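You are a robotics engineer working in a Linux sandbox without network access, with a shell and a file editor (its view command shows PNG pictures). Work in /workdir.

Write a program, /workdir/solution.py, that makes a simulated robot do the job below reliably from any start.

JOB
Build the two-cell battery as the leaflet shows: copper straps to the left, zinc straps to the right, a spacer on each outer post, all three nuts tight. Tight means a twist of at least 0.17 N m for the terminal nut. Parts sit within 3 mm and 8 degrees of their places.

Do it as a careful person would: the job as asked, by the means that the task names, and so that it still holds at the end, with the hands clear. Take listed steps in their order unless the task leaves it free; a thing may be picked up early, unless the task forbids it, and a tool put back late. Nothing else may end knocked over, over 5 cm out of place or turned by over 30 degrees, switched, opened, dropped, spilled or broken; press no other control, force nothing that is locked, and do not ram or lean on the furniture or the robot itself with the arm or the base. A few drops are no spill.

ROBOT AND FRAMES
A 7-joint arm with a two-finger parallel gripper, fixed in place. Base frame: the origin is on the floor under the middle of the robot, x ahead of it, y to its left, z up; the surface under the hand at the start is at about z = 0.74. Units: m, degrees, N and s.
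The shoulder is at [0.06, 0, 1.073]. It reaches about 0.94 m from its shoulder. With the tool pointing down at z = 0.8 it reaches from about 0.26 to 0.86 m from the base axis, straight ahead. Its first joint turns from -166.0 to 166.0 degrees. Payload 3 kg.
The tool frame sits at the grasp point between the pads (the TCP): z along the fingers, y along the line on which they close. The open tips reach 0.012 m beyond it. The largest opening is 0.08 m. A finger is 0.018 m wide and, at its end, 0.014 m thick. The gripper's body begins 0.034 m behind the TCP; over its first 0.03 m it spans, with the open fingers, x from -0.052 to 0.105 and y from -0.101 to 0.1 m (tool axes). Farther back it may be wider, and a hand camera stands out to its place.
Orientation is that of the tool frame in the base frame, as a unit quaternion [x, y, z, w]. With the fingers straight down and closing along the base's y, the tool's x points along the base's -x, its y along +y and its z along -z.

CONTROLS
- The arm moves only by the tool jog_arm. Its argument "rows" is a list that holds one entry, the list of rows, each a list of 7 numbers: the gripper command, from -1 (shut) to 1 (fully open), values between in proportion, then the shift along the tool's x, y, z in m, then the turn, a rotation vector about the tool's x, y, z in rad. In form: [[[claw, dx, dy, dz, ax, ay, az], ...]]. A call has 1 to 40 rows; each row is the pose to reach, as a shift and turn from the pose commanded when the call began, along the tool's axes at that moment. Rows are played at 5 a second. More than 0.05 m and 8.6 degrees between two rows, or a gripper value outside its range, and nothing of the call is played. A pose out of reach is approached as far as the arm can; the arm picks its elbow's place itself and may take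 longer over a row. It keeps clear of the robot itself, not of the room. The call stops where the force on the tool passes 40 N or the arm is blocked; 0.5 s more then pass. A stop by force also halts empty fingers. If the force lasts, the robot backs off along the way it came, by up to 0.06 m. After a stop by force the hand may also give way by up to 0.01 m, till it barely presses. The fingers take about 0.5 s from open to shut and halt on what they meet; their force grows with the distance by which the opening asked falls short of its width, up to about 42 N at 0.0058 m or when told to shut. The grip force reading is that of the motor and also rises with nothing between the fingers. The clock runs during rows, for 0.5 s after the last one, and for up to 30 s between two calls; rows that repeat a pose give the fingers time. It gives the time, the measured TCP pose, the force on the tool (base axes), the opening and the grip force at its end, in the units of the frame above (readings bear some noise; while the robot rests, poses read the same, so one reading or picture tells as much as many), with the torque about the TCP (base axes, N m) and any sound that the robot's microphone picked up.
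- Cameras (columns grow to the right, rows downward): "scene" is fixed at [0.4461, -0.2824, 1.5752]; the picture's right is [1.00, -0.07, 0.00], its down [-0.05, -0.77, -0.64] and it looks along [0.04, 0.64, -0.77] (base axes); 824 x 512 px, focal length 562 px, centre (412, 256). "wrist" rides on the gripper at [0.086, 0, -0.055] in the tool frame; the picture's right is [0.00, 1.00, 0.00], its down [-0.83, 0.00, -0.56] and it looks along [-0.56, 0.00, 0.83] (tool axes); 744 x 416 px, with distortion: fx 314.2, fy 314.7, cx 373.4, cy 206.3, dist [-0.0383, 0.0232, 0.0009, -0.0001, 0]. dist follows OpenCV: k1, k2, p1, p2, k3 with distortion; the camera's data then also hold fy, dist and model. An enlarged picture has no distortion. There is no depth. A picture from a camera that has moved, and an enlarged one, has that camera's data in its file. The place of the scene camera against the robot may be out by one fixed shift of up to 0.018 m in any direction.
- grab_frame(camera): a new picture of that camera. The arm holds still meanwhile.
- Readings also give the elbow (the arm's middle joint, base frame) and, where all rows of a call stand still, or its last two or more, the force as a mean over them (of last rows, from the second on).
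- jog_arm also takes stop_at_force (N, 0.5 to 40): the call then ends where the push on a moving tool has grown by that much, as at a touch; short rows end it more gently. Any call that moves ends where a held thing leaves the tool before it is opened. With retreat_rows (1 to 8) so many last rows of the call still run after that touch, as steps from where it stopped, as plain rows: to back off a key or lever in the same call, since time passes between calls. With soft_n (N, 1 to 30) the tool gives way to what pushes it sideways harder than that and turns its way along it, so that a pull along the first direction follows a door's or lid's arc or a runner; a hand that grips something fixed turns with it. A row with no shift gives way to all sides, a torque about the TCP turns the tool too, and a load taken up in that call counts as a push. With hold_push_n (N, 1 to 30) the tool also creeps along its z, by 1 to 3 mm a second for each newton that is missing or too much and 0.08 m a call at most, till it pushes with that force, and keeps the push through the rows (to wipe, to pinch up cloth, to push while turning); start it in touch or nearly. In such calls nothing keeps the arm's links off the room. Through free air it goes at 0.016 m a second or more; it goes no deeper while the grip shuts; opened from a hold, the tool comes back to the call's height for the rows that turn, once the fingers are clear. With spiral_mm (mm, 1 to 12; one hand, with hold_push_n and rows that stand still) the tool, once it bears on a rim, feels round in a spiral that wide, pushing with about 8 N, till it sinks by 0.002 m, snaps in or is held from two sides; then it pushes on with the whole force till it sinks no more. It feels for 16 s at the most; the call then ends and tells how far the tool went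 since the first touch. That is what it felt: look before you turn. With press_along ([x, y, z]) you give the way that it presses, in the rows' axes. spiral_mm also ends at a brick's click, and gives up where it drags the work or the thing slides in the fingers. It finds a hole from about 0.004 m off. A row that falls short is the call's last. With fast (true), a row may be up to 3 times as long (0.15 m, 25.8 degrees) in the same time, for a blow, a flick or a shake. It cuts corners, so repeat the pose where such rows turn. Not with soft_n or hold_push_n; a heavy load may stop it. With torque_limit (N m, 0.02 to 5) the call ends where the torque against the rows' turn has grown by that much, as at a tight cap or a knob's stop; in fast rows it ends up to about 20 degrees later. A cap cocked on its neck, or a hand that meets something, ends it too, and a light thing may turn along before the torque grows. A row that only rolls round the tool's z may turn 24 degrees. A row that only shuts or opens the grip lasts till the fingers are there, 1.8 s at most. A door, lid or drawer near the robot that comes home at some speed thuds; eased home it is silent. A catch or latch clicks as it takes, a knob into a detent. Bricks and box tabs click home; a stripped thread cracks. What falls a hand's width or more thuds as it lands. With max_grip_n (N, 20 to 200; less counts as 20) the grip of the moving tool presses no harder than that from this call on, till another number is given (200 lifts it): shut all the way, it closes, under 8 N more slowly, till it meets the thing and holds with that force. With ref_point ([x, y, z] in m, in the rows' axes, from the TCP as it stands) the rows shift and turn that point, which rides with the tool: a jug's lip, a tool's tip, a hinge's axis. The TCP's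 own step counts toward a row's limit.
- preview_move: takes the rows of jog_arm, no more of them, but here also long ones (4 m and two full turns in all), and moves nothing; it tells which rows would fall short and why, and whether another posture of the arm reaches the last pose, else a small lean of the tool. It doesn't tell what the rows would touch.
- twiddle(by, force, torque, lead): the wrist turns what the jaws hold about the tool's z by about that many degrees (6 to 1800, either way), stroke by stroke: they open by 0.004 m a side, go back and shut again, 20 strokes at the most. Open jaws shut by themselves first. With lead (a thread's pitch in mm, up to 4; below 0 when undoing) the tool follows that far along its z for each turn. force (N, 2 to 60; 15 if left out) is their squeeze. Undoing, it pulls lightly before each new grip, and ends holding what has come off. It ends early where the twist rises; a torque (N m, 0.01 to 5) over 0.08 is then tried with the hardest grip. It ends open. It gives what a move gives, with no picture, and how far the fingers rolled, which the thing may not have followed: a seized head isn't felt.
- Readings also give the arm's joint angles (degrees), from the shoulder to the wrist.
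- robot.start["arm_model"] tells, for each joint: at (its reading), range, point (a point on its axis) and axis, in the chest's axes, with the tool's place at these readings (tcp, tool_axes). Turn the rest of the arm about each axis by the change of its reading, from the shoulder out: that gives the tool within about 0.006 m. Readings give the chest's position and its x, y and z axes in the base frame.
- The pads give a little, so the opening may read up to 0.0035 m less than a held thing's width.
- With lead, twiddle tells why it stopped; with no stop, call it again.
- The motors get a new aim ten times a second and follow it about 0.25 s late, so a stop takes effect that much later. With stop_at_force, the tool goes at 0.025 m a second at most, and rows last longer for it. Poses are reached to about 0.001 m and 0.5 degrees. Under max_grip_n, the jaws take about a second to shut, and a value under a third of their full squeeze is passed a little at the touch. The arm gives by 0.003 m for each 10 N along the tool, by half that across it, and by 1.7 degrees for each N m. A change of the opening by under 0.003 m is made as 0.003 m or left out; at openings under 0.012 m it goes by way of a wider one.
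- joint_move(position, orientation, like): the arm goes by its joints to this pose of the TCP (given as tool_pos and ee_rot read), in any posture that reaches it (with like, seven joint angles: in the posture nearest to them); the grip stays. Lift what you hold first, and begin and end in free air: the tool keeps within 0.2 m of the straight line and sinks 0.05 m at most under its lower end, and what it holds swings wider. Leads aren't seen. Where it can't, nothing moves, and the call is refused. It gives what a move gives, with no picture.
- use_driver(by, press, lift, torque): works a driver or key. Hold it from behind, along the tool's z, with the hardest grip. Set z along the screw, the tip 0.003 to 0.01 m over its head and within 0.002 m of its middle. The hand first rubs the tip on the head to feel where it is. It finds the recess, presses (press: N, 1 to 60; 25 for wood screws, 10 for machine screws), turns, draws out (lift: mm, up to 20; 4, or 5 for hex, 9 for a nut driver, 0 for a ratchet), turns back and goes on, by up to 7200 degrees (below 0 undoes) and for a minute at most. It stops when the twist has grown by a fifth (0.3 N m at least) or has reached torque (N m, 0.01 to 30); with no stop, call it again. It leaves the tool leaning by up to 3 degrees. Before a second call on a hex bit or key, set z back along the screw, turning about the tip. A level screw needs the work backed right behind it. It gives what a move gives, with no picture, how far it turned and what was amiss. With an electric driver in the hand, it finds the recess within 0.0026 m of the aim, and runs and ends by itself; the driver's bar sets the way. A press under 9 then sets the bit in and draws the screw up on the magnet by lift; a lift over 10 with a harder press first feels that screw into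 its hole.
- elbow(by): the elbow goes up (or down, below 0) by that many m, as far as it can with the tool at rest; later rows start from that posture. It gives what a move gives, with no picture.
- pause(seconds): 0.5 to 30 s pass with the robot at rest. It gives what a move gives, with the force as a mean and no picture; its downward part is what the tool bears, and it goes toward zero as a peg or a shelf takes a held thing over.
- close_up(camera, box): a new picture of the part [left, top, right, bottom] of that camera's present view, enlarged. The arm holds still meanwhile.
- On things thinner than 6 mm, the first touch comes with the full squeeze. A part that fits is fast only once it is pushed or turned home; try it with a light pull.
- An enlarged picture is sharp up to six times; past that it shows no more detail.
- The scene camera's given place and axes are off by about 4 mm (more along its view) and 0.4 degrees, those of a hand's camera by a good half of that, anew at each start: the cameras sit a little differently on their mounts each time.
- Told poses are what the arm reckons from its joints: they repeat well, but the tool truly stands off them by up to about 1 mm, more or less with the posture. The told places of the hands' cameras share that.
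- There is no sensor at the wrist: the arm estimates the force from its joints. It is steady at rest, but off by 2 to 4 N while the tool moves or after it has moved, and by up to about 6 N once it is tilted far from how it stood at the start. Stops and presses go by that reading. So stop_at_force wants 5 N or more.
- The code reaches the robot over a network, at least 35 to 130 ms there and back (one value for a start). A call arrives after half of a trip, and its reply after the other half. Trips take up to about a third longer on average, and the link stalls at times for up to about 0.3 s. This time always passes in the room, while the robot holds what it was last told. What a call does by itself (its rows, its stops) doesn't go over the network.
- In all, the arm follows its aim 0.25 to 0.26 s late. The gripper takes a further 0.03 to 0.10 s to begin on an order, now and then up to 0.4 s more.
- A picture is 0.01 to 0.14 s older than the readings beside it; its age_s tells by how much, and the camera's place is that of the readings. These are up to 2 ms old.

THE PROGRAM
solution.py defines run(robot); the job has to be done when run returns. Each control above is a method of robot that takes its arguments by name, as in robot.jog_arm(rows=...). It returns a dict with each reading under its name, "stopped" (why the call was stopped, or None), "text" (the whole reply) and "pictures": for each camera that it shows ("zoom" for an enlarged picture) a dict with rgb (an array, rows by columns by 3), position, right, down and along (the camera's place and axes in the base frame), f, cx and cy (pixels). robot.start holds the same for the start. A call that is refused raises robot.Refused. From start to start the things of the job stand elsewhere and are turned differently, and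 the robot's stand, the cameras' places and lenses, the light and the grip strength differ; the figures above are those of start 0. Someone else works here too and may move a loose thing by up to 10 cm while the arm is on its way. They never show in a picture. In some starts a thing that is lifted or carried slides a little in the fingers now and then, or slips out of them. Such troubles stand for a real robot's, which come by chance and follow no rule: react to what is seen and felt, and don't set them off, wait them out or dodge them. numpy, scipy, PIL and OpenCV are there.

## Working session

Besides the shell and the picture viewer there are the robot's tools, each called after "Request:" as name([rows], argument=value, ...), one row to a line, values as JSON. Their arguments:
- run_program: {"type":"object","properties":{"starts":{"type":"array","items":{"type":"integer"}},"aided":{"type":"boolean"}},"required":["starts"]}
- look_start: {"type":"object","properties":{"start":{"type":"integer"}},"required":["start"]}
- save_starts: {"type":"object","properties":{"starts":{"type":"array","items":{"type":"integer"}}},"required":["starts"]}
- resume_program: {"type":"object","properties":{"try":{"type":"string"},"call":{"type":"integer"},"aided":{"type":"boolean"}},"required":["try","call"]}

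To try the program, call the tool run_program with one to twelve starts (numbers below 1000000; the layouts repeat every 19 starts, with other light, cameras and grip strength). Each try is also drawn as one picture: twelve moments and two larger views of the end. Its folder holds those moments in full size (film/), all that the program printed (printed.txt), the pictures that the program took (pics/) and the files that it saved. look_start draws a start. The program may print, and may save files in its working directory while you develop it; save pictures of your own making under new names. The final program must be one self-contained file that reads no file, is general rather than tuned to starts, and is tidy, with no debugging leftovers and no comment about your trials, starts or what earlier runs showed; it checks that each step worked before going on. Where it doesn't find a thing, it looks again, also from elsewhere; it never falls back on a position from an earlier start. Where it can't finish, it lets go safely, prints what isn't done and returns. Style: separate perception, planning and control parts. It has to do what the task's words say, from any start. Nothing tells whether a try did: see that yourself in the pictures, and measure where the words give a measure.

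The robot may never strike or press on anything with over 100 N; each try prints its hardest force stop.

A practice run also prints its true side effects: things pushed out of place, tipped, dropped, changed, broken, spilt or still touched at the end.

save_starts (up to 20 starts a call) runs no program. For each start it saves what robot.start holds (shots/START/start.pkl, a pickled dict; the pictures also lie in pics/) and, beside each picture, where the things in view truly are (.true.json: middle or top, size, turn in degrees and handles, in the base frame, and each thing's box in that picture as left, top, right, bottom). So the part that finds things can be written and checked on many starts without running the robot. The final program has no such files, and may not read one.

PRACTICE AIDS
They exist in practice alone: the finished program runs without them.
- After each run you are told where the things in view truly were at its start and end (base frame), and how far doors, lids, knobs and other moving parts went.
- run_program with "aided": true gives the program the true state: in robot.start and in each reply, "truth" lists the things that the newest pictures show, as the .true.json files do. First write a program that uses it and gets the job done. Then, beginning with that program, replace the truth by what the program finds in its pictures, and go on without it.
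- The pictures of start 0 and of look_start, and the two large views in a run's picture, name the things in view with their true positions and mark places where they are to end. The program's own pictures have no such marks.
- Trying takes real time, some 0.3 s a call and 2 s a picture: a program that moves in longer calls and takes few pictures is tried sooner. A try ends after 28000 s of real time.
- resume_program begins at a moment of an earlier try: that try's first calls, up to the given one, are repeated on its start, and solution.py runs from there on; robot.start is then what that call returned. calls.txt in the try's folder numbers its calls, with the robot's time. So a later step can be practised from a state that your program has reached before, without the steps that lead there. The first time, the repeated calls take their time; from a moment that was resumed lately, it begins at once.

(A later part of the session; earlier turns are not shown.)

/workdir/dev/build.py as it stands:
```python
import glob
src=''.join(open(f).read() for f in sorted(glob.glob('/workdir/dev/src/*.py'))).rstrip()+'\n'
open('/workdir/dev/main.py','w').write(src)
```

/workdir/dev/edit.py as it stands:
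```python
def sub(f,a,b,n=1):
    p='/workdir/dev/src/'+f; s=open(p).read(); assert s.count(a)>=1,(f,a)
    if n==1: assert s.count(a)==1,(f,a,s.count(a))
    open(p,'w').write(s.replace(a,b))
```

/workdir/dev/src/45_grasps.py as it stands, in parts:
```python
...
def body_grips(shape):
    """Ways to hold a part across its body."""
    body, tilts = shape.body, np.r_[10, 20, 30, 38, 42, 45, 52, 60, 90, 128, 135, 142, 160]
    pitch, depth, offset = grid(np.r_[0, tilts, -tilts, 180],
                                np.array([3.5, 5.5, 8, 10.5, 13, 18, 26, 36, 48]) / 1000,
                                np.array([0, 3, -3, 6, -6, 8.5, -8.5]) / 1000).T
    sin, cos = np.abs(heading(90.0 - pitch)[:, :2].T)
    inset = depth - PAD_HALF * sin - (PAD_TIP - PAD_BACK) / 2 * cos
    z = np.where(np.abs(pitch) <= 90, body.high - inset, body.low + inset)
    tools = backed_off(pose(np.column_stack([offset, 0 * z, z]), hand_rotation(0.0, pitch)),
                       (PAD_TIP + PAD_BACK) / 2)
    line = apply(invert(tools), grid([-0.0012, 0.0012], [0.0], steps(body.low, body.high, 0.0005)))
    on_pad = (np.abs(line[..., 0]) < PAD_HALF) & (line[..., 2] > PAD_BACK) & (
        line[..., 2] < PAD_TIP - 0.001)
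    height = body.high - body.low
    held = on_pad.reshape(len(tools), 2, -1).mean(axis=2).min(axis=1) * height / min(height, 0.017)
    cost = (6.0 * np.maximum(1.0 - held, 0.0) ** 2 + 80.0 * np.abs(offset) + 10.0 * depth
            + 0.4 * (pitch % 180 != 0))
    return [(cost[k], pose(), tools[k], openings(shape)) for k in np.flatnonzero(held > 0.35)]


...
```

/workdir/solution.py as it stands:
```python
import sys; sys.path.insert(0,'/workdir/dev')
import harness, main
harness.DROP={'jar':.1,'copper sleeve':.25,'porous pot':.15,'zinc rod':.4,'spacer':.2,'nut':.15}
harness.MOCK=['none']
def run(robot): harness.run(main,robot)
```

```bash
cd /workdir/dev; PYTHONPATH=. python - <<'EOF'
from edit import sub
sub('45_grasps.py','''            + 0.4 * (pitch % 180 != 0))
''','''            + 0.4 * (pitch % 180 != 0) + 0.5 * (depth < 0.004))
''')
EOF
python build.py; cat src/10_geometry.py src/30_vision.py
```

```text
"""Builds the two-cell battery: jars, copper sleeves, pots, spacers, zinc rods, nuts.

Every thing is described by a few tubes and boxes. Perception matches the edges of
these shapes to pictures of the wrist camera, planning picks grasps and regrasps that
keep the hand clear of them, and control carries the moves out and checks each step.
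Lengths are in metres, angles in degrees, poses are 4 x 4 matrices.
"""
import copy
import itertools
from contextlib import contextmanager, suppress
from dataclasses import dataclass, field, replace
from functools import cache, cached_property

import cv2
import numpy as np
from scipy.optimize import least_squares
from scipy.spatial.transform import Rotation, Slerp

# ======================================================================================
# Geometry
# ======================================================================================

EX, EY, UP = np.eye(3)


def unit(v):
    return v / np.maximum(np.linalg.norm(v, axis=-1, keepdims=True), 1e-12)


def heading(angle):
    a = np.radians(angle)
    return np.stack([np.cos(a), np.sin(a), np.zeros_like(a)], axis=-1)


def bearing(v):
    return np.degrees(np.arctan2(v[..., 1], v[..., 0]))


def wrap(angle, middle=0.0):
    return (angle - middle + 180.0) % 360.0 - 180.0 + middle


def turn(axis, angle):
    """Rotation matrices about an axis, for one angle or an array of them."""
    return Rotation.from_rotvec(np.multiply.outer(np.radians(angle), axis)).as_matrix()


def pose(position=(0.0, 0.0, 0.0), rotation=np.eye(3)):
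    position, rotation = np.asarray(position, float), np.asarray(rotation, float)
    T = np.zeros(np.broadcast_shapes(position.shape[:-1], rotation.shape[:-2]) + (4, 4))
    T[..., :3, :3], T[..., :3, 3], T[..., 3, 3] = rotation, position, 1.0
    return T


def invert(T):
    return np.linalg.inv(T)


def apply(T, points):
    """Points (n, 3), or one point, carried by one pose or by a stack of poses."""
    points = np.asarray(points, T.dtype)
    if points.ndim == 1:
        return T[..., :3, :3] @ points + T[..., :3, 3]
    return points @ np.swapaxes(T[..., :3, :3], -1, -2) + T[..., None, :3, 3]


def shifted(T, offset):
    return pose(T[..., :3, 3] + offset, T[..., :3, :3])


def at_height(T, z):
    return shifted(T, UP * (z - T[2, 3]))


def midway(A, B):
    half = Rotation.from_matrix(A[:3, :3].T @ B[:3, :3]).as_rotvec() / 2
    return pose((A[:3, 3] + B[:3, 3]) / 2, A[:3, :3] @ Rotation.from_rotvec(half).as_matrix())


def separation(A, B):
    """Distance and angle between poses."""
    between = np.swapaxes(A[..., :3, :3], -1, -2) @ B[..., :3, :3]
    return (np.linalg.norm(A[..., :3, 3] - B[..., :3, 3], axis=-1),
            np.degrees(Rotation.from_matrix(between).magnitude()))


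def lean(T):
    """Angle between the z axis of a pose and the upward direction."""
    return np.degrees(np.arccos(np.clip(T[..., 2, 2], -1.0, 1.0)))


def span(a, b):
    return np.linalg.norm((np.asarray(a) - b)[..., :2], axis=-1)


def grid(*axes):
    return np.stack(np.meshgrid(*axes, indexing="ij"), axis=-1).reshape(-1, len(axes))


def steps(low, high, step):
    return np.linspace(low, high, int(np.ceil((high - low) / step - 1e-9)) + 1)


# ======================================================================================
# Perception: pictures, and matching shapes to them
# ======================================================================================

# A tint is log(R/G), log(B/G), counted from that of the table top. The tints of a material
# lie within some width of a line between two ends.
TINTS = {
    "table": ((-0.02, 0.02), (0.01, -0.01), 0.045),
    "brass": ((0.20, -0.50), (0.42, -1.05), 0.10),
    "copper": ((0.50, -0.33), (0.90, -0.70), 0.08),
    "clay": ((0.20, -0.20), (0.24, -0.26), 0.045),
    "steel": ((0.09, -0.09), (0.16, -0.18), 0.05),
    "paper": ((0.11, -0.11), (0.16, -0.16), 0.05),
    "wood": ((0.33, -0.38), (0.46, -0.54), 0.06),
    "dark wood": ((0.28, -0.15), (0.45, -0.32), 0.06),
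    "red": ((0.55, -0.12), (1.10, -0.17), 0.09),
}
DIRECTIONS = 8
FAIR, SURE = 0.48, 0.65


class Camera:
    """What has been learnt about the wrist camera: its seat and its colour cast."""

    def __init__(self):
        self.seat = pose()
        self.cast = np.zeros(2, np.float32)


class View:
    """One undistorted picture. Cover holds, for each pixel, how far off a finger hides it."""

    def __init__(self, picture, camera, fingers=()):
        self.rgb = np.asarray(picture["rgb"], np.uint8)
        axes = np.column_stack([picture["right"], picture["down"], picture["along"]])
        self.told = pose(picture["position"], Rotation.from_matrix(axes).as_matrix())
        self.f = float(picture["f"])
        self.centre = np.array([picture["cx"], picture["cy"]], np.float32) - 0.5
        self.camera = camera
        self.height, self.width = self.rgb.shape[:2]
        self.cover = np.full((self.height, self.width), np.inf, np.float32)
        for uv, depth in sorted(map(self.project, fingers), key=lambda seen: -seen[1].min()):
            self.hide(uv, depth.min())
        self.maps = {}

    def hide(self, uv, depth):
        outline = cv2.convexHull(np.clip(uv, -1e4, 1e4).astype(np.int32))
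        cv2.fillConvexPoly(self.cover, outline, depth)

    @property
    def pose(self):
        return self.told @ self.camera.seat

    @property
    def eye(self):
        return self.pose[:3, 3]

    def pixels(self, local):
        depth = np.maximum(local[..., 2], 1e-3)
        return local[..., :2] * (self.f / depth)[..., None] + self.centre, depth

    def project(self, points):
        return self.pixels(apply(invert(self.pose), points))

    def cells(self, uv, depth):
        """Flat pixel indices, and whether a point at that depth shows there."""
        u, v = np.rint(uv[..., 0]), np.rint(uv[..., 1])
        inside = (u >= 2) & (u < self.width - 2) & (v >= 2) & (v < self.height - 2)
        index = np.where(inside, v * self.width + u, 0).astype(np.int32)
        return index, inside & (depth < self.cover.ravel()[index])

    def blurred(self, width):
        return cv2.GaussianBlur(self.rgb.astype(np.float32), (0, 0), width) + 8.0

    @cached_property
    def tint(self):
        logs = np.log(self.blurred(0.7))
        return cv2.GaussianBlur(logs[..., ::2] - logs[..., 1:2], (0, 0), 0.7)

    @cached_property
    def slopes(self):
        """Colour gradients along u and v, in units of the picture's own noise."""
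        sharp, level, slopes = self.blurred(0.7), self.blurred(3.0), []
        for way in ((1, 0), (0, 1)):
            slope = cv2.Sobel(sharp, cv2.CV_32F, *way, scale=0.125) / level
            colour = cv2.GaussianBlur(slope[..., ::2] - slope[..., 1:2], (0, 0), 0.7)
            slopes.append(np.dstack([slope.mean(axis=2), colour]))
        du, dv = slopes
        noise = np.median(np.linalg.norm(du[::3, ::3], axis=2))
        return du / (2.5 * noise + 0.004), dv / (2.5 * noise + 0.004)

    def edge_strength(self, du, dv, nu, nv):
        across, along = du * nu + dv * nv, du * nv - dv * nu
        across, along = (np.sqrt(np.einsum("...c,...c", g, g)) for g in (across, along))
        return np.maximum(across - along, 0.0)

    def edge_map(self, spread):
        """For each direction of an edge's normal: is there one within spread pixels?"""
        if spread not in self.maps:
            disc = cv2.getStructuringElement(cv2.MORPH_ELLIPSE, (2 * spread + 1,) * 2)
            layers = []
            for nu, nv, _ in heading(np.arange(DIRECTIONS) * 180.0 / DIRECTIONS).tolist():
                strength = self.edge_strength(*self.slopes, nu, nv)
                layer = cv2.dilate(strength ** 2 / (strength ** 2 + 4.0), disc)
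                layers.append(cv2.GaussianBlur(layer, (0, 0), 0.5 * spread + 0.3))
            layers = np.maximum(np.array(layers) - 0.5 * np.mean(layers, axis=0), 0.0)
            self.maps[spread] = (255 * layers).astype(np.uint8).reshape(DIRECTIONS, -1)
        return self.maps[spread]

    def likeness(self, material):
        """How much each pixel looks like the material, from 0 to 255. Glass shows as edges."""
        if material == "glass":
            return self.edge_map(2).max(axis=0).reshape(self.cover.shape) * np.isinf(self.cover)
        if material not in self.maps:
            first, last, width = map(np.float32, TINTS[material])
            line, off = last - first, self.tint - self.camera.cast - first
            off -= np.clip(off @ line / (line @ line), 0, 1)[..., None] * line
            far = (off[..., 0] ** 2 + off[..., 1] ** 2) / width ** 2
            self.maps[material] = (255 / (1 + far ** 2)).astype(np.uint8)
        return self.maps[material]


@dataclass
class Fit:
    """Quality is how well the edges in sight match, seen their share and count their number."""
    pose: np.ndarray
    quality: float = 0.0
    seen: float = 0.0
    count: int = 0

    @property
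    def evidence(self):
        return (self.quality - FAIR) * self.count


def visible_edges(shape, T, view, others):
    """Points and tangents, in the base frame, of the edges that the view shows."""
    eye = apply(invert(T), view.eye)
    rows = shape.fine_edges
    rays = unit(eye - rows[:, 0])
    rows = rows[np.einsum("nkc,nc->nk", rows[:, 2:], rays).max(axis=1) > 0.05]
    sides = np.concatenate([piece.outline(eye, shape.step) for piece in shape.pieces])
    points = apply(T, np.concatenate([rows[:, 0], sides]))
    tangents = np.concatenate([rows[:, 1], np.tile(UP, (len(sides), 1))]) @ T[:3, :3].T
    shown = view.cells(*view.project(points))[1]
    total = len(points)
    points, tangents = points[shown], tangents[shown]
    rays = unit(view.eye - points)
    free = np.ones(len(points), bool)
    for other, place in [(shape, T), *others]:
        to_other = apply(place, other.middle) - points
        if (np.linalg.norm(np.cross(to_other, rays), axis=1) < other.size).any():
            free &= ~other.blocks(apply(invert(place), points), rays @ place[:3, :3])
    return points[free], tangents[free], free.sum() / max(total, 1)


def without_leaflet(view, scene):
    """A copy of the view that hides the leaflet, whose print looks like all sorts of things."""
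    rest = copy.copy(view)
    rest.cover = view.cover.copy()
    for leaflet in scene.all(LEAFLET):
        uv, depth = view.project(apply(leaflet.pose, 1.08 * LEAFLET.hull - 0.08 * LEAFLET.middle))
        if (depth > 0.03).any():
            rest.hide(uv[depth > 0.03], 0.0)
    return rest


def unexplained_colours(view, scene, materials):
    """A copy of the view in which known things hide what is behind them.

    Where they are of one of the materials, they hide what is in front of them too.
    """
    rest, nearest = without_leaflet(view, scene), np.full_like(view.cover, np.inf)
    for shape, place in scene.besides(*scene.all(LEAFLET)):
        for piece, skin in zip(shape.pieces, shape.skins):
            if piece.material != "glass":
                uv, depth = view.project(apply(place, skin))
                index, shown = view.cells(uv, depth)
                behind = (depth[shown] + 0.008) * (piece.material not in materials)
                np.minimum.at(nearest.ravel(), index[shown], behind)
    rest.cover = np.minimum(rest.cover, cv2.erode(nearest, np.ones((3, 3), np.uint8)))
    return rest


def unexplained_edges(view, scene):
    """A copy of the view that hides the edges of the known things."""
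    rest, lines = without_leaflet(view, scene), np.zeros(view.cover.shape, np.uint8)
    for thing in scene.things:
        points, tangents, _ = visible_edges(thing.shape, thing.pose, view, scene.besides(thing))
        ends = points[:, None] + thing.shape.step * np.array([[-0.6], [0.6]]) * tangents[:, None]
        cv2.polylines(lines, np.rint(view.project(ends)[0]).astype(np.int32), False, 1, 5)
    rest.cover[lines > 0] = 0.0
    return rest


def edge_candidates(view, points, tangents, pivot, reach, keep=5):
    """Looks across each edge point for edges in the picture.

    Gives their offsets and weights, the size of a pixel, and how a small shift and a
    turn about the pivot move the point across its edge. All lengths are metres there.
    """
    uv, depth = view.project(points)
    along = unit(view.project(points + 1e-4 * tangents)[0] - uv)
    normal = np.column_stack([along[:, 1], -along[:, 0]])
    pixel = depth / view.f
    slant = -np.einsum("nc,nc->n", normal, uv - view.centre) / view.f
    across = np.column_stack([normal, slant]) @ view.pose[:3, :3].T
    jacobian = np.hstack([across, np.cross(points - pivot, across)])
    half = int(np.clip(reach / np.median(pixel), 3, 90))
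    offsets = np.arange(-half, half + 1, dtype=np.float32)
    where = (uv[:, None] + normal[:, None] * offsets[:, None]).astype(np.float32)
    du, dv = (cv2.remap(s, where, None, cv2.INTER_LINEAR) for s in view.slopes)
    strength = view.edge_strength(du, dv, normal[:, None, :1], normal[:, None, 1:])
    strength *= view.cells(where, depth[:, None])[1]
    a, b, c = strength[:, :-2], strength[:, 1:-1], strength[:, 2:]
    weight = np.where((b > a) & (b >= c), b ** 2 / (b ** 2 + 2.0), 0.0)
    exact = offsets[1:-1] + np.clip(0.5 * (a - c) / np.minimum(a - 2 * b + c, -1e-6), -1, 1)
    best = np.argsort(-weight, axis=1)[:, :keep]
    return (np.take_along_axis(exact, best, 1) * pixel[:, None],
            np.take_along_axis(weight, best, 1), pixel, jacobian)


def fit_shape(shape, guess, views, slack, reach, frame=np.eye(3), others=(), pivot=None):
    """Moves a shape till its edges lie on those of the pictures.

    Slack holds the expected errors of the guess: three shifts and three turns along the
    axes of the frame, about the pivot. Reach is how far off an edge may be at first.
    """
    pivot = shape.middle if pivot is None else pivot
    root = np.kron(np.eye(2), frame) * np.r_[slack[:3], np.radians(slack[3:])]
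    prior = np.linalg.inv(root @ root.T)
    random = np.random.default_rng(0)
    T, moved, quality, seen = guess, np.zeros(6), 0.0, 0.0
    for width, starts in ((reach, 40), (reach / 2.5, 12), (reach / 6, 1), (0.0, 0)):
        centre = apply(T, pivot)
        edges = [(v, *visible_edges(shape, T, v, others)) for v in views]
        found = [edge_candidates(v, p, t, centre, width) for v, p, t, _ in edges if len(p) > 5]
        if not found:
            return Fit(guess)
        offset, weight, pixel, J = (np.concatenate(column) for column in zip(*found))
        sharp = np.hypot(0.6 * pixel, 0.00008)[:, None]
        if not starts:
            quality = (weight * np.exp(-0.125 * (offset / sharp) ** 2)).max(axis=1).mean()
            seen = sum(share for *_, share in edges)
            break
        x = random.normal(size=(starts, 6)) @ root.T
        x *= np.minimum(1.0, 0.4 * width / np.sqrt(((x @ J.T) ** 2).mean(axis=1)))[:, None]
        x[0] = 0.0
        for blur in width * np.array([0.25, 0.17, 0.12, 0.08, 0.05, 0.03, 0.015, 0.0, 0.0]):
            sigma = np.hypot(sharp, blur)
            miss = offset - (x @ J.T)[..., None]
            vote = weight * np.exp(-0.5 * (miss / sigma) ** 2)
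            mass = vote.sum(axis=2) + 0.15
            scale = 0.3 / (mass * sigma[:, 0] ** 2)
            H = np.einsum("kn,ni,nj->kij", (mass - 0.15) * scale, J, J, optimize=True) + prior
            g = ((vote * miss).sum(axis=2) * scale) @ J - (x + moved) @ prior
            x += np.linalg.solve(H, g[..., None])[..., 0]
        cost = 0.5 * np.einsum("ki,ij,kj->k", x + moved, prior, x + moved)
        step = x[np.argmax(0.3 * np.log(mass).sum(axis=1) - cost)]
        moved += step
        R = Rotation.from_rotvec(step[3:]).as_matrix()
        T = pose(centre + step[:3] - R @ centre, R) @ T
    return Fit(T, float(quality), float(seen), len(offset))


def calibrate(camera, base, views, rounds=2):
    """Finds the camera's true seat from views of the base. Gives the base's pose, or None."""
    marks = []
    for view in views:
        fit = fit_shape(BASE, base, [view], (0.003, 0.003, 0.003, 0.5, 0.5, 0.8), 0.009)
        if fit.quality > 0.4:
            points = visible_edges(BASE, fit.pose, view, ())[0][::5]
            marks.append((view, apply(invert(fit.pose), points), view.project(points)[0]))
    if len(marks) < 3:
        return None

    def poses(x):
        x = x * [*[0.002] * 3, *[0.004] * 3, 0.02, 0.02, 0.0003, 5.0]
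        seat = pose(x[:3], Rotation.from_rotvec(x[3:6]).as_matrix())
        return seat, at_height(base, TABLE_Z) @ pose(x[6:9], turn(UP, x[9]))

    def misses(x):
        seat, place = poses(x)
        rows = [x]
        for view, local, seen in marks:
            uv, depth = view.pixels(apply(invert(view.told @ seat) @ place, local))
            miss = (uv - seen) * depth[:, None] / view.f
            rows.append(miss.ravel() / (0.0001 * np.sqrt(len(local))))
        return np.concatenate(rows)

    camera.seat, base = poses(least_squares(misses, np.zeros(10), diff_step=1e-3).x)
    return base if rounds == 1 else calibrate(camera, base, views, rounds - 1)
```

```bash
cd /workdir/dev; cat src/35_search.py
```

```text
# ======================================================================================
# Perception: finding the table and the things on it
# ======================================================================================

def blue_pixels(view):
    blueness = cv2.GaussianBlur(view.tint[..., 1] - view.tint[..., 0], (0, 0), 2.0)
    return (blueness > np.percentile(blueness, 90) - 0.11) & np.isinf(view.cover)


def find_table(views):
    """The rectangle round the blue table top, as an empty scene. None if there is none."""
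    cell = 0.005
    ticks = np.arange(-1.3, 1.3, cell)
    floor = grid(ticks, ticks, [TABLE_Z])
    blue = np.zeros(len(floor), bool)
    for view in views:
        uv, depth = view.project(floor)
        index, shown = view.cells(uv, depth)
        blue |= shown & (depth > 0.05) & blue_pixels(view).ravel()[index]
    mask = cv2.morphologyEx(blue.reshape(len(ticks), -1).astype(np.uint8), cv2.MORPH_OPEN,
                            np.ones((3, 3), np.uint8))
    count, labels, stats, _ = cv2.connectedComponentsWithStats(
        cv2.dilate(mask, np.ones((19, 19), np.uint8)))
    if count < 2:
        return None
    top = floor[((labels == 1 + stats[1:, cv2.CC_STAT_AREA].argmax()) & (mask > 0)).ravel()]
    middle, size, angle = cv2.minAreaRect(top[:, :2].astype(np.float32))
    middle = np.r_[middle, 0.0]
    quarters = round((bearing(middle) - angle) / 90.0)
    size, angle = np.roll(size, quarters) + cell, angle + 90.0 * quarters
    return Scene(pose(middle - heading(angle) * size[0] / 2, turn(UP, angle)), size)


def in_pieces(function, poses, size=2000):
    return np.concatenate([function(poses[k:k + size]) for k in range(0, len(poses), size)])


def colour_match(cores, poses, views):
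    """For a stack of poses: how much the views show each material at its points."""
    total, weight = np.zeros(len(poses)), np.zeros(len(poses))
    for view in views:
        relative = (invert(view.pose) @ poses).astype(np.float32)
        for material in [material for material in cores if material in TINTS]:
            index, shown = view.cells(*view.pixels(apply(relative, cores[material])))
            total += (view.likeness(material).ravel()[index] * shown).mean(axis=1)
            weight += shown.mean(axis=1)
    return total / 255 / (weight + 0.3)


def edge_match(shape, poses, views, tolerance, most=60):
    """For a stack of poses: how well the views show the shape's edges near there."""
    edges = shape.coarse_edges[::1 + len(shape.coarse_edges) // most].astype(np.float32)
    total, weight = np.zeros(len(poses)), np.zeros(len(poses))
    for view in views:
        uv, depth = view.project(apply(poses, shape.middle))
        margin = view.f * shape.size / depth
        near = (np.abs(uv - view.centre) < view.centre.max() + margin[:, None]).all(axis=1)
        if not near.any():
            continue
        relative = (invert(view.pose) @ poses[near]).astype(np.float32)
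        eye = -np.einsum("nji,nj->ni", relative[:, :3, :3], relative[:, :3, 3])
        facing = np.any([eye @ edges[:, k].T > (edges[:, k] * edges[:, 0]).sum(axis=1)
                         for k in (2, 3)], axis=0)
        sides = shape.body.outline(eye, 6 * shape.step).astype(np.float32)
        points = np.concatenate([apply(relative, edges[:, 0]), apply(relative, sides)], axis=1)
        tangents = np.concatenate([edges[:, 1], np.tile(np.float32(UP), (sides.shape[1], 1))])
        t = tangents @ np.swapaxes(relative[:, :3, :3], 1, 2)
        du, dv = (t[..., k] * points[..., 2] - t[..., 2] * points[..., k] for k in (0, 1))
        direction = np.rint(np.arctan2(du, -dv) * (DIRECTIONS / np.pi)).astype(int) % DIRECTIONS
        index, shown = view.cells(*view.pixels(points))
        facing = np.hstack([facing, np.ones(sides.shape[:2], bool)])
        spread = tolerance * view.f / np.median(depth[near])
        found = view.edge_map(2 if spread < 3.2 else 5)[direction, index]
        count = np.maximum(facing.sum(axis=1), 1)
        total[near] += (found * (shown & facing)).sum(axis=1) / count
        weight[near] += (shown & facing).sum(axis=1) / count
    return total / 255 / (weight + 0.5)


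def clashes(shape, poses, scene):
    """Which poses would put the shape's body inside a thing that is already known."""
    core = shape.cores[shape.body.material]
    inside = np.zeros((len(poses), len(core)), bool)
    for other, place in scene.besides():
        near = np.linalg.norm(apply(poses, shape.middle) - apply(place, other.middle),
                              axis=1) < shape.size + other.size
        nests = getattr(other.body, "bore", 0.0) > getattr(shape.body, "radius", 1.0)
        if near.any() and not nests:
            inside[near] |= other.distance(apply(invert(place) @ poses[near], core)) < 0.0005
    return inside.mean(axis=1) > 0.45


def distinct(shape, poses, scores, count, apart):
    """Indices of the best poses that differ by some distance, two at most for one place."""
    marks = [shape.middle, 2 * shape.middle] + ([] if shape.round else [shape.size * EX])
    marks, chosen, scores = apply(poses, np.array(marks)), [], scores.copy()
    while len(chosen) < count and scores.max() > 0:
        chosen.append(scores.argmax())
        gaps = np.linalg.norm(marks - marks[chosen[-1]], axis=2)
        same_place = gaps[:, 0] < apart
        scores[same_place if same_place[chosen].sum() > 1 else gaps.max(axis=1) < apart] = 0
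    return chosen


def colour_at(piece, points, views):
    """How much the views show the piece's material round each of the points."""
    total, seen = np.zeros(len(points)), np.full(len(points), 0.3)
    share = 0.6 if piece.material in TINTS else 1.3
    breadth = share * np.median(np.ptp(piece.hull(0.01), axis=0))
    for view in views:
        uv, depth = view.project(points)
        index, shown = view.cells(uv, depth)
        if shown.any():
            blur = 1 + int(breadth * view.f / np.median(depth[shown]))
            total += cv2.blur(view.likeness(piece.material), (blur, blur)).ravel()[index] * shown
            seen += shown
    return total / 255 / seen


def turned_any_way(shape, stance, tolerance):
    turns = np.arange(0.0, 360.0, np.degrees(min(1.6 * tolerance / shape.size, 0.8)))
    return turn(UP, [0.0] if shape.round and abs(stance[2, 2]) > 0.99 else turns) @ stance


def resting_poses(shape, mark, stances, spots, views, tolerance):
    """Batches of poses of a shape that rests in one of the stances, where its mark may be."""
    most = (300000 if shape is JAR else 100000) // len(stances)
    for stance in stances:
        rotations = turned_any_way(shape, stance, tolerance)
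        places = spots - UP * ((shape.hull - mark.middle) @ stance[2]).min()
        likely = colour_at(mark, places, views)
        best = np.argsort(-likely)[:most // len(rotations)]
        places = places[best[likely[best] > (0.08 if mark.material in TINTS else 0.0)]]
        for first in range(0, len(places), 1000):
            batch = places[first:first + 1000, None] - rotations @ mark.middle
            yield pose(batch, rotations).reshape(-1, 4, 4)


def nested_poses(shape, scene, tolerance):
    """Batches of poses of a part that has come to rest in a jar, and may lean there."""
    ticks = steps(-0.012, 0.012, 1.4 * tolerance)
    feet = grid(ticks, ticks, [JAR.body.floor + 0.003])
    feet = feet[span(feet, 0.0) < JAR.body.bore - shape.body.radius]
    rolls = turn(UP, [0.0] if shape.round else np.arange(0.0, 360.0, 60.0))
    for jar, stance in itertools.product(scene.all(JAR), [np.eye(3), *turn(EY, 7.0) @ rolls]):
        rotations = turned_any_way(shape, stance, tolerance)
        yield pose(jar.pose[:3, 3] + feet[:, None], rotations).reshape(-1, 4, 4)


def guesses(shape, batches, views, scene, tolerance, count):
    """The most likely of some batches of rough poses."""
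    def first_look(T):
        if shape is JAR:
            return edge_match(shape, T, views, tolerance, most=24)
        return colour_match(shape.cores, T, views)

    poses, scores = np.zeros((0, 4, 4)), np.zeros(0)
    for more in batches:
        poses, scores = np.r_[poses, more], np.r_[scores, in_pieces(first_look, more)]
        best = np.argsort(-scores)[:15000]
        poses, scores = poses[best], scores[best]
    poses = poses[~clashes(shape, poses, scene)][:5000]
    if not len(poses):
        return []
    scores = in_pieces(lambda T: edge_match(shape, T, views, tolerance, most=100)
                       * (0.3 + colour_match(shape.cores, T, views)), poses)
    return poses[distinct(shape, poses, scores, count, 0.5 * shape.size)]


def find_leaflet(views, scene):
    """The leaflet faces the robot and leans back. Its white margin borders on the table."""
    half, stance = LEAFLET.body.high[1], turn(EY, LEAFLET_LEAN)
    across, up = np.linspace(-half + 0.01, half - 0.01, 8), np.linspace(0.02, 0.14, 3)
    margin = np.r_[grid([0.0], across, [0.007]), grid([0.0], [0.007 - half, half - 0.007], up)]
    border = np.r_[grid([0.0], across, [-0.012]),
                   grid([0.0], [-0.012 - half, half + 0.012], [0.02])]
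    depth, play = scene.table_size / [1, 2] - [0.0, half]
    places = grid(np.arange(0.2, depth, 0.008), np.arange(-play, play, 0.008), [TABLE_Z])
    poses = scene.table @ pose(places[:, None], turn(UP, np.arange(-30.0, 31.0, 2.0)) @ stance)
    poses = poses.reshape(-1, 4, 4)
    scores = in_pieces(lambda T: colour_match({"paper": margin}, T, views)
                       * colour_match({"table": border}, T, views), poses)
    if scores.max() < 0.2:
        return None
    return Thing(LEAFLET, poses[scores.argmax()])


def locate_leaflet(guess, views, others):
    """Refines the leaflet's place on the table."""
    fit = fit_shape(LEAFLET, guess, best_views(LEAFLET, guess, views, 4),
                    (0.008, 0.008, 0.0003, 0.05, 0.05, 2.0), 0.03, others=others)
    return fit.pose if fit.quality > FAIR else guess


def upright(T, pivot):
    """The pose stood upright by the least turn about a point of the thing."""
    axis = unit(np.cross(T[:3, 2], UP))
    R = turn(axis, lean(T)) @ T[:3, :3]
    return pose(apply(T, pivot) - R @ pivot, R)


def end_for_end(shape, T):
    return T @ pose(2 * shape.middle, turn(EX, 180.0))


def best_views(shape, T, views, count):
    """The views that show the most of a thing, and largest."""
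    def worth(view):
        uv, depth = view.project(apply(T, shape.hull[::7]))
        return view.cells(uv, depth)[1].mean() ** 2 * view.f / np.median(depth)
    return sorted(views, key=worth, reverse=True)[:count]


def locate(shape, guess, views, others, error=0.003):
    """Refines a rough pose. A thing counts as level unless a leaning pose fits clearly better."""
    views = best_views(shape, guess, views, 4)
    yaw = np.degrees(error / shape.size) if not shape.round else 0.01
    level = Fit(guess)
    if lean(guess) < 30:
        standing, floor = upright(guess, shape.middle), TABLE_Z + SOCKET_FLOOR * (shape is ROD)
        if standing[2, 3] < floor + 0.004:
            standing = at_height(standing, floor)
        level = fit_shape(shape, standing, views, (error, error, 0.0005, 0.1, 0.1, yaw), 3 * error,
                          others=others)
        if shape not in PARTS:
            return level
    tilt = np.degrees(min(error / shape.size, 0.2))
    free = fit_shape(shape, guess, views, (error, error, 0.003, tilt, tilt, tilt), 3 * error,
                     others=others)
    sunk = max(TABLE_Z - 0.001 - apply(free.pose, shape.hull)[:, 2].min(), 0.0)
    return free if free.quality > level.quality + 0.05 + 30.0 * sunk else level


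def shows_end(shape, T, view):
    """Whether a view shows the face at one end of a part, at more than a grazing angle."""
    eye = apply(invert(T), view.eye) - shape.middle
    return abs(eye[2]) - shape.middle[2] > 0.07 * np.linalg.norm(eye)


def right_way_up(shape, fit, views, others, bias=1.0):
    """Turns a fit end for end, if the views speak for that more than bias times as much."""
    flipped = locate(shape, end_for_end(shape, fit.pose), views, others)
    return flipped if flipped.evidence > bias * max(fit.evidence, 20.0) else fit


def locate_held(shape, tool, hold, view, others):
    """Refines a part's pose in the fingers. It can slide and turn, but only along the pads."""
    fits = []
    for shift, angle, afresh in ((0.002, 4.0, True), (0.005, 12.0, True), (0.002, 12.0, False)):
        guess = tool @ hold if afresh else fits[-1].pose
        slack = (shift, 0.0005, 1.3 * shift, 0.7, angle, 1.5 * angle)
        fits.append(fit_shape(shape, guess, [view], slack, 4 * shift, tool[:3, :3], others,
                              pivot=invert(hold)[:3, 3]))
        if fits[-1].quality > 0.62:
            break
    return max(fits, key=lambda fit: fit.quality)


def locate_post(post, view, others):
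    """How far a post shows off its place, across the line of sight."""
    tip = apply(post, STUD_TOP * UP)
    sight = unit(tip - view.eye)
    level = unit(np.cross(UP, sight))
    frame = np.column_stack([level, np.cross(sight, level), sight])
    fit = fit_shape(POST, post, [view], (0.001, 0.001, 1e-5, 0.01, 0.01, 0.01), 0.003, frame,
                    others, pivot=STUD_TOP * UP)
    return apply(fit.pose, STUD_TOP * UP) - tip if fit.quality > FAIR else np.zeros(3)


def lying_stances(shape, tilt=90.0):
    """The two ways for a part to lie on its side; a lug then rests on the table too."""
    if shape.round:
        return turn(EY, [tilt, -tilt])
    roll = np.degrees(np.arccos((shape.body.radius - shape.lug.radius) / STRAP_REACH))
    return turn(EY, tilt) @ turn(UP, [roll, -roll])


def fallen_stances(shape):
    """How a part may come to rest in the open after a fall."""
    if shape.round:
        return turn(EY, {SPACER: [0.0], NUT: [0.0, 25.0, 90.0, 180.0]}.get(shape, [0, 90, 180]))
    rolls = turn(UP, np.arange(0.0, 360.0, 45.0))
    return np.concatenate([turn(EY, [0.0, 150.0, 180.0]), lying_stances(shape),
                           turn(EY, 90.0) @ rolls])


def leaning_stances(shape):
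    """How a part may come to rest against another thing."""
    if shape.round:
        tilts = np.array([20.0, 40.0, 58.0, 75.0])
        return turn(EY, tilts if shape is SPACER else np.r_[tilts, 180.0 - tilts])
    rolls = turn(UP, np.arange(0.0, 360.0, 45.0))
    return np.concatenate([turn(EY, tilt) @ rolls for tilt in (30.0, 60.0, 75.0, 115.0, 150.0)])


def table_spots(scene, step):
    """Points on the table's top, but for those under the leaflet."""
    depth, half = scene.table_size / [1, 2]
    spots = apply(scene.table, grid(steps(0.0, depth, step), steps(-half, half, step), [TABLE_Z]))
    leaflet = Ground(replace(scene, things=scene.all(LEAFLET)), walls=TABLE_Z)
    return spots[leaflet.height(spots, 2) < TABLE_Z + 0.002]


def search(shape, views, scene, near=None, anyhow=False, count=5):
    """Fits of the shape to the views, the best first. Near is a point and a radius."""
    tolerance = 0.003 if shape in PARTS else 0.007
    spots = table_spots(scene, 1.4 * tolerance)
    if near:
        spots = spots[span(spots, near[0]) < near[1]]
    supports = Ground(scene, [t for t in scene.things if t.shape not in (BASE, BOARD, BLOCK)])
    raised = np.column_stack([spots[:, :2], supports.height(spots, 2 if shape is ROD else 0)])
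    anywhere = np.r_[spots, raised[np.abs(raised[:, 2] - TABLE_Z - 0.025) < 0.02]]
    usual = {NUT: anywhere, SPACER: anywhere, ROD: spots + SOCKET_FLOOR * UP}.get(shape, spots)
    marks = [shape.pieces[k] for k in shape.marks]
    chances = [(marks[0], turn(EY, [0.0, 25.0, 90.0] if shape is NUT else [0.0]), usual)]
    if anyhow and shape in PARTS:
        views = [unexplained_edges(view, scene) if shape is JAR
                 else unexplained_colours(view, scene, shape.cores) for view in views]
        gaps = [other.distance(apply(invert(T), anywhere)) for other, T in scene.besides()]
        beside = anywhere[np.min(gaps, axis=0) < 1.3 * shape.size]
        for mark in marks:
            chances += [(mark, fallen_stances(shape), anywhere),
                        (mark, leaning_stances(shape), beside)]
    kinds = [resting_poses(shape, *chance, views, tolerance) for chance in chances]
    if anyhow and shape in (SLEEVE, POT, ROD):
        kinds.append(nested_poses(shape, scene, tolerance))
    rough = [T for kind in kinds for T in guesses(shape, kind, views, scene, tolerance, count)]
    fits = [locate(shape, T, views, scene.besides(), tolerance) for T in rough]
    fits = [right_way_up(shape, fit, views, scene.besides())
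            if shape in (JAR, POT, NUT) and lean(fit.pose) > 30.0 else fit
            for fit in fits if fit.quality > FAIR and fit.seen > 0.5]
    return sorted(fits, key=lambda fit: -fit.quality * fit.seen ** 0.2 * (
        1.0 + colour_match(shape.cores, fit.pose[None], views)[0]))
```

```bash
cd /workdir; python dev/build.py; cp dev/main.py solution.py; rm -rf dev/src_v7; cp -r dev/src dev/src_v7; python -m pyflakes solution.py 2>&1 | head; awk 'length>100' solution.py | wc -l; wc -l solution.py; grep -n -E "open\(|pickle|truth|start [0-9]|TODO" solution.py | head
```

```text
python3.13: No module named pyflakes
0
2361 solution.py
1807:    def open(self, opening):
1820:        self.open(openings(NUT)[1])
1833:            self.open(openings(NUT)[1])
2276:        arm.open(openings(part.shape)[1])
2341:        arm.open(min(arm.width + 2 * FINGER_GAP, WIDEST))
```

Request:
run_program(starts=[193,194,195,196,197,198])

```text
start 193: the program ran to its end; ended at 1733 s after 534 calls; force stops 0; side effects: none; picture: runs/040_start193/film.png
truly, at the start (base frame, m): battery jar middle [0.228, 0.441, 0.769], turned 70.0 degrees; copper sleeve middle [0.596, 0.441, 0.785], turned 63.0 degrees; porous pot middle [0.562, 0.049, 0.781], turned 75.0 degrees; zinc rod middle [0.576, 0.16, 0.797], turned -64.0 degrees; spacer washer middle [0.433, 0.25, 0.758], turned -45.0 degrees; battery jar middle [0.166, 0.515, 0.769], turned 24.0 degrees; copper sleeve middle [0.371, 0.656, 0.785], turned -17.0 degrees; porous pot middle [0.727, 0.302, 0.781], turned 131.0 degrees; zinc rod middle [0.622, 0.182, 0.797], turned -64.0 degrees; spacer washer middle [0.469, 0.214, 0.758], turned -45.0 degrees; terminal nut middle [0.329, 0.553, 0.747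], turned -36.0 degrees; terminal nut middle [0.277, 0.303, 0.747], turned -47.0 degrees; terminal nut middle [0.402, 0.356, 0.747], turned 13.0 degrees; rod block middle [0.598, 0.172, 0.76], turned -64.0 degrees; parts board middle [0.398, 0.285, 0.748], turned -45.0 degrees
truly, at the end (base frame, m): battery jar middle [0.529, 0.345, 0.781], turned 55.0 degrees; copper sleeve middle [0.447, 0.428, 0.801], turned -45.0 degrees; porous pot middle [0.459, 0.415, 0.797], turned 165.0 degrees; zinc rod middle [0.548, 0.327, 0.813], turned -46.0 degrees; spacer washer middle [0.423, 0.451, 0.848], turned -3.0 degrees; battery jar middle [0.458, 0.415, 0.781], turned 9.0 degrees; copper sleeve middle [0.517, 0.357, 0.801], turned -46.0 degrees; porous pot middle [0.528, 0.344, 0.797], turned -169.0 degrees; zinc rod middle [0.477, 0.398, 0.813], turned -46.0 degrees; spacer washer middle [0.564, 0.31, 0.844], turned -21.0 degrees; terminal nut middle [0.423, 0.451, 0.857], turned -35.0 degrees; terminal nut middle [0.494, 0.38, 0.857], turned -36.0 degrees; terminal nut middle [0.564, 0.31, 0.857], turned 69.0 degrees; rod block middle [0.598, 0.172, 0.76], turned -64.0 degrees; parts board middle [0.398, 0.285, 0.748], turned -45.0 degrees; leaflet middle [0.673, 0.628, 0.873], turned -49.0 degrees
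truly, parts that move: lab balance side door slides from 0 (shut) to 108 (open) mm: 0 at the start, 0 to 0 on the way, 0 at the end
The battery is built and its three nuts are tight.

start 194: the program ran to its end; ended at 1649 s after 505 calls; force stops 0; side effects: none; picture: runs/040_start194/film.png
truly, at the start (base frame, m): battery jar middle [0.545, 0.6, 0.769], turned -121.0 degrees; copper sleeve middle [0.308, 0.706, 0.785], turned 94.0 degrees; porous pot middle [0.779, 0.419, 0.781], turned -122.0 degrees; zinc rod middle [0.694, 0.298, 0.797], turned -53.0 degrees; spacer washer middle [0.54, 0.29, 0.758], turned -44.0 degrees; battery jar middle [0.26, 0.549, 0.769], turned -156.0 degrees; copper sleeve middle [0.439, 0.688, 0.785], turned 50.0 degrees; porous pot middle [0.578, 0.112, 0.781], turned 173.0 degrees; zinc rod middle [0.736, 0.329, 0.797], turned -53.0 degrees; spacer washer middle [0.575, 0.255, 0.758], turned -44.0 degrees; terminal nut middle [0.36, 0.514, 0.747], turned -112.0 degrees; terminal nut middle [0.407, 0.476, 0.747], turned -3.0 degrees; terminal nut middle [0.482, 0.261, 0.747], turned -69.0 degrees; parts board middle [0.504, 0.325, 0.748], turned -44.0 degrees
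truly, at the end (base frame, m): battery jar middle [0.6, 0.415, 0.781], turned -107.0 degrees; copper sleeve middle [0.517, 0.499, 0.801], turned -45.0 degrees; porous pot middle [0.6, 0.416, 0.797], turned 161.0 degrees; zinc rod middle [0.618, 0.398, 0.813], turned -46.0 degrees; spacer washer middle [0.635, 0.381, 0.844], turned -15.0 degrees; battery jar middle [0.529, 0.487, 0.781], turned -176.0 degrees; copper sleeve middle [0.587, 0.428, 0.801], turned -45.0 degrees; porous pot middle [0.529, 0.487, 0.797], turned -112.0 degrees; zinc rod middle [0.547, 0.468, 0.813], turned -45.0 degrees; spacer washer middle [0.494, 0.522, 0.848], turned 0.0 degrees; terminal nut middle [0.564, 0.451, 0.857], turned -180.0 degrees; terminal nut middle [0.635, 0.38, 0.857], turned -32.0 degrees; terminal nut middle [0.494, 0.522, 0.857], turned -57.0 degrees; rod block middle [0.715, 0.314, 0.76], turned -53.0 degrees; parts board middle [0.504, 0.325, 0.748], turned -44.0 degrees; leaflet middle [0.719, 0.748, 0.873], turned -53.0 degrees
right nut: the nut is not where it should be
The battery is built and its three nuts are tight.

start 195: the program ran to its end; ended at 2459 s after 781 calls; force stops 0; side effects: none; picture: runs/040_start195/film.png
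truly, at the start (base frame, m): battery jar middle [0.383, 0.406, 0.769], turned -56.0 degrees; copper sleeve middle [0.358, 0.541, 0.785], turned 39.0 degrees; porous pot middle [0.609, 0.26, 0.781], turned 28.0 degrees; zinc rod middle [0.829, 0.367, 0.797], turned -70.0 degrees; spacer washer middle [0.54, 0.356, 0.758], turned -45.0 degrees; battery jar middle [0.266, 0.625, 0.769], turned 1.0 degrees; copper sleeve middle [0.507, 0.661, 0.785], turned -65.0 degrees; porous pot middle [0.439, 0.357, 0.781], turned -75.0 degrees; zinc rod middle [0.878, 0.385, 0.797], turned -70.0 degrees; spacer washer middle [0.575, 0.32, 0.758], turned -45.0 degrees; terminal nut middle [0.482, 0.492, 0.747], turned -136.0 degrees; terminal nut middle [0.528, 0.472, 0.75], turned -173.0 degrees; terminal nut middle [0.633, 0.329, 0.747], turned 175.0 degrees; parts board middle [0.504, 0.391, 0.748], turned -45.0 degrees
truly, at the end (base frame, m): battery jar middle [0.565, 0.522, 0.781], turned -72.0 degrees; copper sleeve middle [0.552, 0.534, 0.801], turned -45.0 degrees; porous pot middle [0.634, 0.451, 0.797], turned 88.0 degrees; zinc rod middle [0.583, 0.504, 0.813], turned -46.0 degrees; spacer washer middle [0.67, 0.416, 0.844], turned -16.0 degrees; battery jar middle [0.635, 0.451, 0.781], turned 16.0 degrees; copper sleeve middle [0.622, 0.463, 0.801], turned -45.0 degrees; porous pot middle [0.564, 0.522, 0.797], turned -30.0 degrees; zinc rod middle [0.654, 0.433, 0.813], turned -46.0 degrees; spacer washer middle [0.529, 0.558, 0.848], turned -1.0 degrees; terminal nut middle [0.67, 0.416, 0.857], turned -92.0 degrees; terminal nut middle [0.529, 0.557, 0.857], turned -109.0 degrees; terminal nut middle [0.6, 0.486, 0.857], turned -139.0 degrees; parts board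 middle [0.504, 0.391, 0.748], turned -45.0 degrees; rod block middle [0.853, 0.377, 0.76], turned -70.0 degrees; leaflet middle [0.732, 0.742, 0.873], turned -46.0 degrees
truly, parts that move: lab balance tare button slides from 0 (shut) to 2 (open) mm: -0 at the start, -0 to -0 on the way, -0 at the end
The battery is built and its three nuts are tight.

start 196: the program ran to its end; ended at 1946 s after 621 calls; force stops 0; side effects: none; picture: runs/040_start196/film.png
truly, at the start (base frame, m): battery jar middle [0.198, 0.365, 0.769], turned -110.0 degrees; copper sleeve middle [0.231, 0.586, 0.785], turned 165.0 degrees; porous pot middle [0.66, 0.279, 0.781], turned 150.0 degrees; zinc rod middle [0.7, 0.158, 0.797], turned -54.0 degrees; spacer washer middle [0.496, 0.167, 0.758], turned -52.0 degrees; battery jar middle [0.157, 0.473, 0.769], turned 156.0 degrees; copper sleeve middle [0.356, 0.425, 0.785], turned 75.0 degrees; porous pot middle [0.633, 0.023, 0.781], turned -48.0 degrees; zinc rod middle [0.742, 0.188, 0.797], turned -54.0 degrees; spacer washer middle [0.527, 0.127, 0.758], turned -52.0 degrees; terminal nut middle [0.272, 0.321, 0.747], turned 125.0 degrees; terminal nut middle [0.377, 0.132, 0.747], turned 106.0 degrees; terminal nut middle [0.435, 0.234, 0.755], turned -42.0 degrees; parts board middle [0.465, 0.206, 0.748], turned -52.0 degrees
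truly, at the end (base frame, m): battery jar middle [0.529, 0.274, 0.781], turned -126.0 degrees; copper sleeve middle [0.516, 0.287, 0.801], turned -45.0 degrees; porous pot middle [0.528, 0.274, 0.797], turned 135.0 degrees; zinc rod middle [0.547, 0.257, 0.813], turned -46.0 degrees; spacer washer middle [0.564, 0.24, 0.844], turned -22.0 degrees; battery jar middle [0.458, 0.345, 0.781], turned 141.0 degrees; copper sleeve middle [0.446, 0.358, 0.801], turned -45.0 degrees; porous pot middle [0.458, 0.345, 0.797], turned 42.0 degrees; zinc rod middle [0.477, 0.327, 0.813], turned -46.0 degrees; spacer washer middle [0.423, 0.381, 0.848], turned -9.0 degrees; terminal nut middle [0.423, 0.381, 0.857], turned 142.0 degrees; terminal nut middle [0.493, 0.31, 0.857], turned 155.0 degrees; terminal nut middle [0.564, 0.239, 0.857], turned -57.0 degrees; parts board middle [0.465, 0.206, 0.748], turned -52.0 degrees; rod block middle [0.72, 0.174, 0.76], turned -54.0 degrees; leaflet middle [0.669, 0.526, 0.873], turned -42.0 degrees
The battery is built and its three nuts are tight.

start 197: the program ran to its end; ended at 1674 s after 537 calls; force stops 0; side effects: none; picture: runs/040_start197/film.png
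truly, at the start (base frame, m): battery jar middle [0.489, -0.427, 0.769], turned -1.0 degrees; copper sleeve middle [0.312, -0.25, 0.785], turned -96.0 degrees; porous pot middle [0.076, -0.645, 0.781], turned 122.0 degrees; zinc rod middle [0.335, -0.597, 0.797], turned -133.0 degrees; spacer washer middle [0.155, -0.448, 0.758], turned -134.0 degrees; battery jar middle [0.62, -0.293, 0.769], turned 81.0 degrees; copper sleeve middle [0.408, -0.163, 0.785], turned -53.0 degrees; porous pot middle [0.146, -0.369, 0.781], turned 146.0 degrees; zinc rod middle [0.372, -0.633, 0.797], turned -133.0 degrees; spacer washer middle [0.12, -0.484, 0.758], turned -134.0 degrees; terminal nut middle [0.241, -0.346, 0.755], turned -168.0 degrees; terminal nut middle [0.251, -0.449, 0.747], turned -92.0 degrees; terminal nut middle [0.166, -0.527, 0.747], turned 18.0 degrees; parts board middle [0.19, -0.412, 0.748], turned -134.0 degrees
truly, at the end (base frame, m): battery jar middle [0.309, -0.494, 0.781], turned -121.0 degrees; copper sleeve middle [0.393, -0.411, 0.801], turned -135.0 degrees; porous pot middle [0.379, -0.423, 0.797], turned -147.0 degrees; zinc rod middle [0.292, -0.512, 0.813], turned -136.0 degrees; spacer washer middle [0.274, -0.53, 0.844], turned -120.0 degrees; battery jar middle [0.38, -0.423, 0.781], turned 141.0 degrees; copper sleeve middle [0.321, -0.481, 0.801], turned -136.0 degrees; porous pot middle [0.309, -0.494, 0.797], turned -138.0 degrees; zinc rod middle [0.362, -0.442, 0.813], turned -135.0 degrees; spacer washer middle [0.416, -0.388, 0.848], turned -91.0 degrees; terminal nut middle [0.345, -0.458, 0.857], turned -143.0 degrees; terminal nut middle [0.274, -0.529, 0.857], turned -13.0 degrees; terminal nut middle [0.416, -0.387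, 0.857], turned 75.0 degrees; rod block middle [0.354, -0.614, 0.76], turned -133.0 degrees; parts board middle [0.19, -0.413, 0.748], turned -134.0 degrees; leaflet middle [0.565, -0.686, 0.873], turned -128.0 degrees
The battery is built and its three nuts are tight.

start 198: the program ran to its end; ended at 1358 s after 426 calls; force stops 0; side effects: none; picture: runs/040_start198/film.png
truly, at the start (base frame, m): battery jar middle [0.519, 0.064, 0.769], turned -161.0 degrees; copper sleeve middle [0.311, 0.467, 0.785], turned -21.0 degrees; porous pot middle [0.619, 0.371, 0.781], turned -59.0 degrees; zinc rod middle [0.714, 0.219, 0.797], turned -82.0 degrees; spacer washer middle [0.529, 0.215, 0.758], turned -51.0 degrees; battery jar middle [0.177, 0.488, 0.769], turned 104.0 degrees; copper sleeve middle [0.324, 0.626, 0.785], turned -57.0 degrees; porous pot middle [0.658, 0.035, 0.781], turned 167.0 degrees; zinc rod middle [0.765, 0.225, 0.797], turned -82.0 degrees; spacer washer middle [0.56, 0.176, 0.758], turned -51.0 degrees; terminal nut middle [0.349, 0.272, 0.747], turned -166.0 degrees; terminal nut middle [0.407, 0.227, 0.747], turned 134.0 degrees; terminal nut middle [0.421, 0.167, 0.747], turned -68.0 degrees; safety spectacles middle [-0.04, 0.68, 0.924], turned -55.0 degrees; weight tray middle [0.113, 0.778, 0.907], turned -45.0 degrees
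truly, at the end (base frame, m): battery jar middle [0.564, 0.309, 0.781], turned -71.0 degrees; copper sleeve middle [0.482, 0.392, 0.801], turned -45.0 degrees; porous pot middle [0.564, 0.31, 0.797], turned 31.0 degrees; zinc rod middle [0.512, 0.362, 0.813], turned -45.0 degrees; spacer washer middle [0.6, 0.275, 0.844], turned -21.0 degrees; battery jar middle [0.494, 0.38, 0.781], turned 89.0 degrees; copper sleeve middle [0.552, 0.322, 0.801], turned -45.0 degrees; porous pot middle [0.494, 0.38, 0.797], turned -104.0 degrees; zinc rod middle [0.582, 0.292, 0.813], turned -45.0 degrees; spacer washer middle [0.458, 0.416, 0.848], turned -8.0 degrees; terminal nut middle [0.529, 0.345, 0.857], turned -129.0 degrees; terminal nut middle [0.458, 0.416, 0.857], turned 115.0 degrees; terminal nut middle [0.6, 0.275, 0.857], turned -84.0 degrees; parts board middle [0.497, 0.254, 0.748], turned -51.0 degrees; rod block middle [0.74, 0.223, 0.76], turned -82.0 degrees; leaflet middle [0.756, 0.53, 0.873], turned -49.0 degrees
truly, parts that move: lab balance tare button slides from 0 (shut) to 2 (open) mm: -0 at the start, -0 to -0 on the way, -0 at the end; lab balance side door slides from 0 (shut) to 108 (open) mm: 0 at the start, 0 to 0 on the way, 0 at the end
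right jar: the jar is not where it should be
The battery is built and its three nuts are tight.
```

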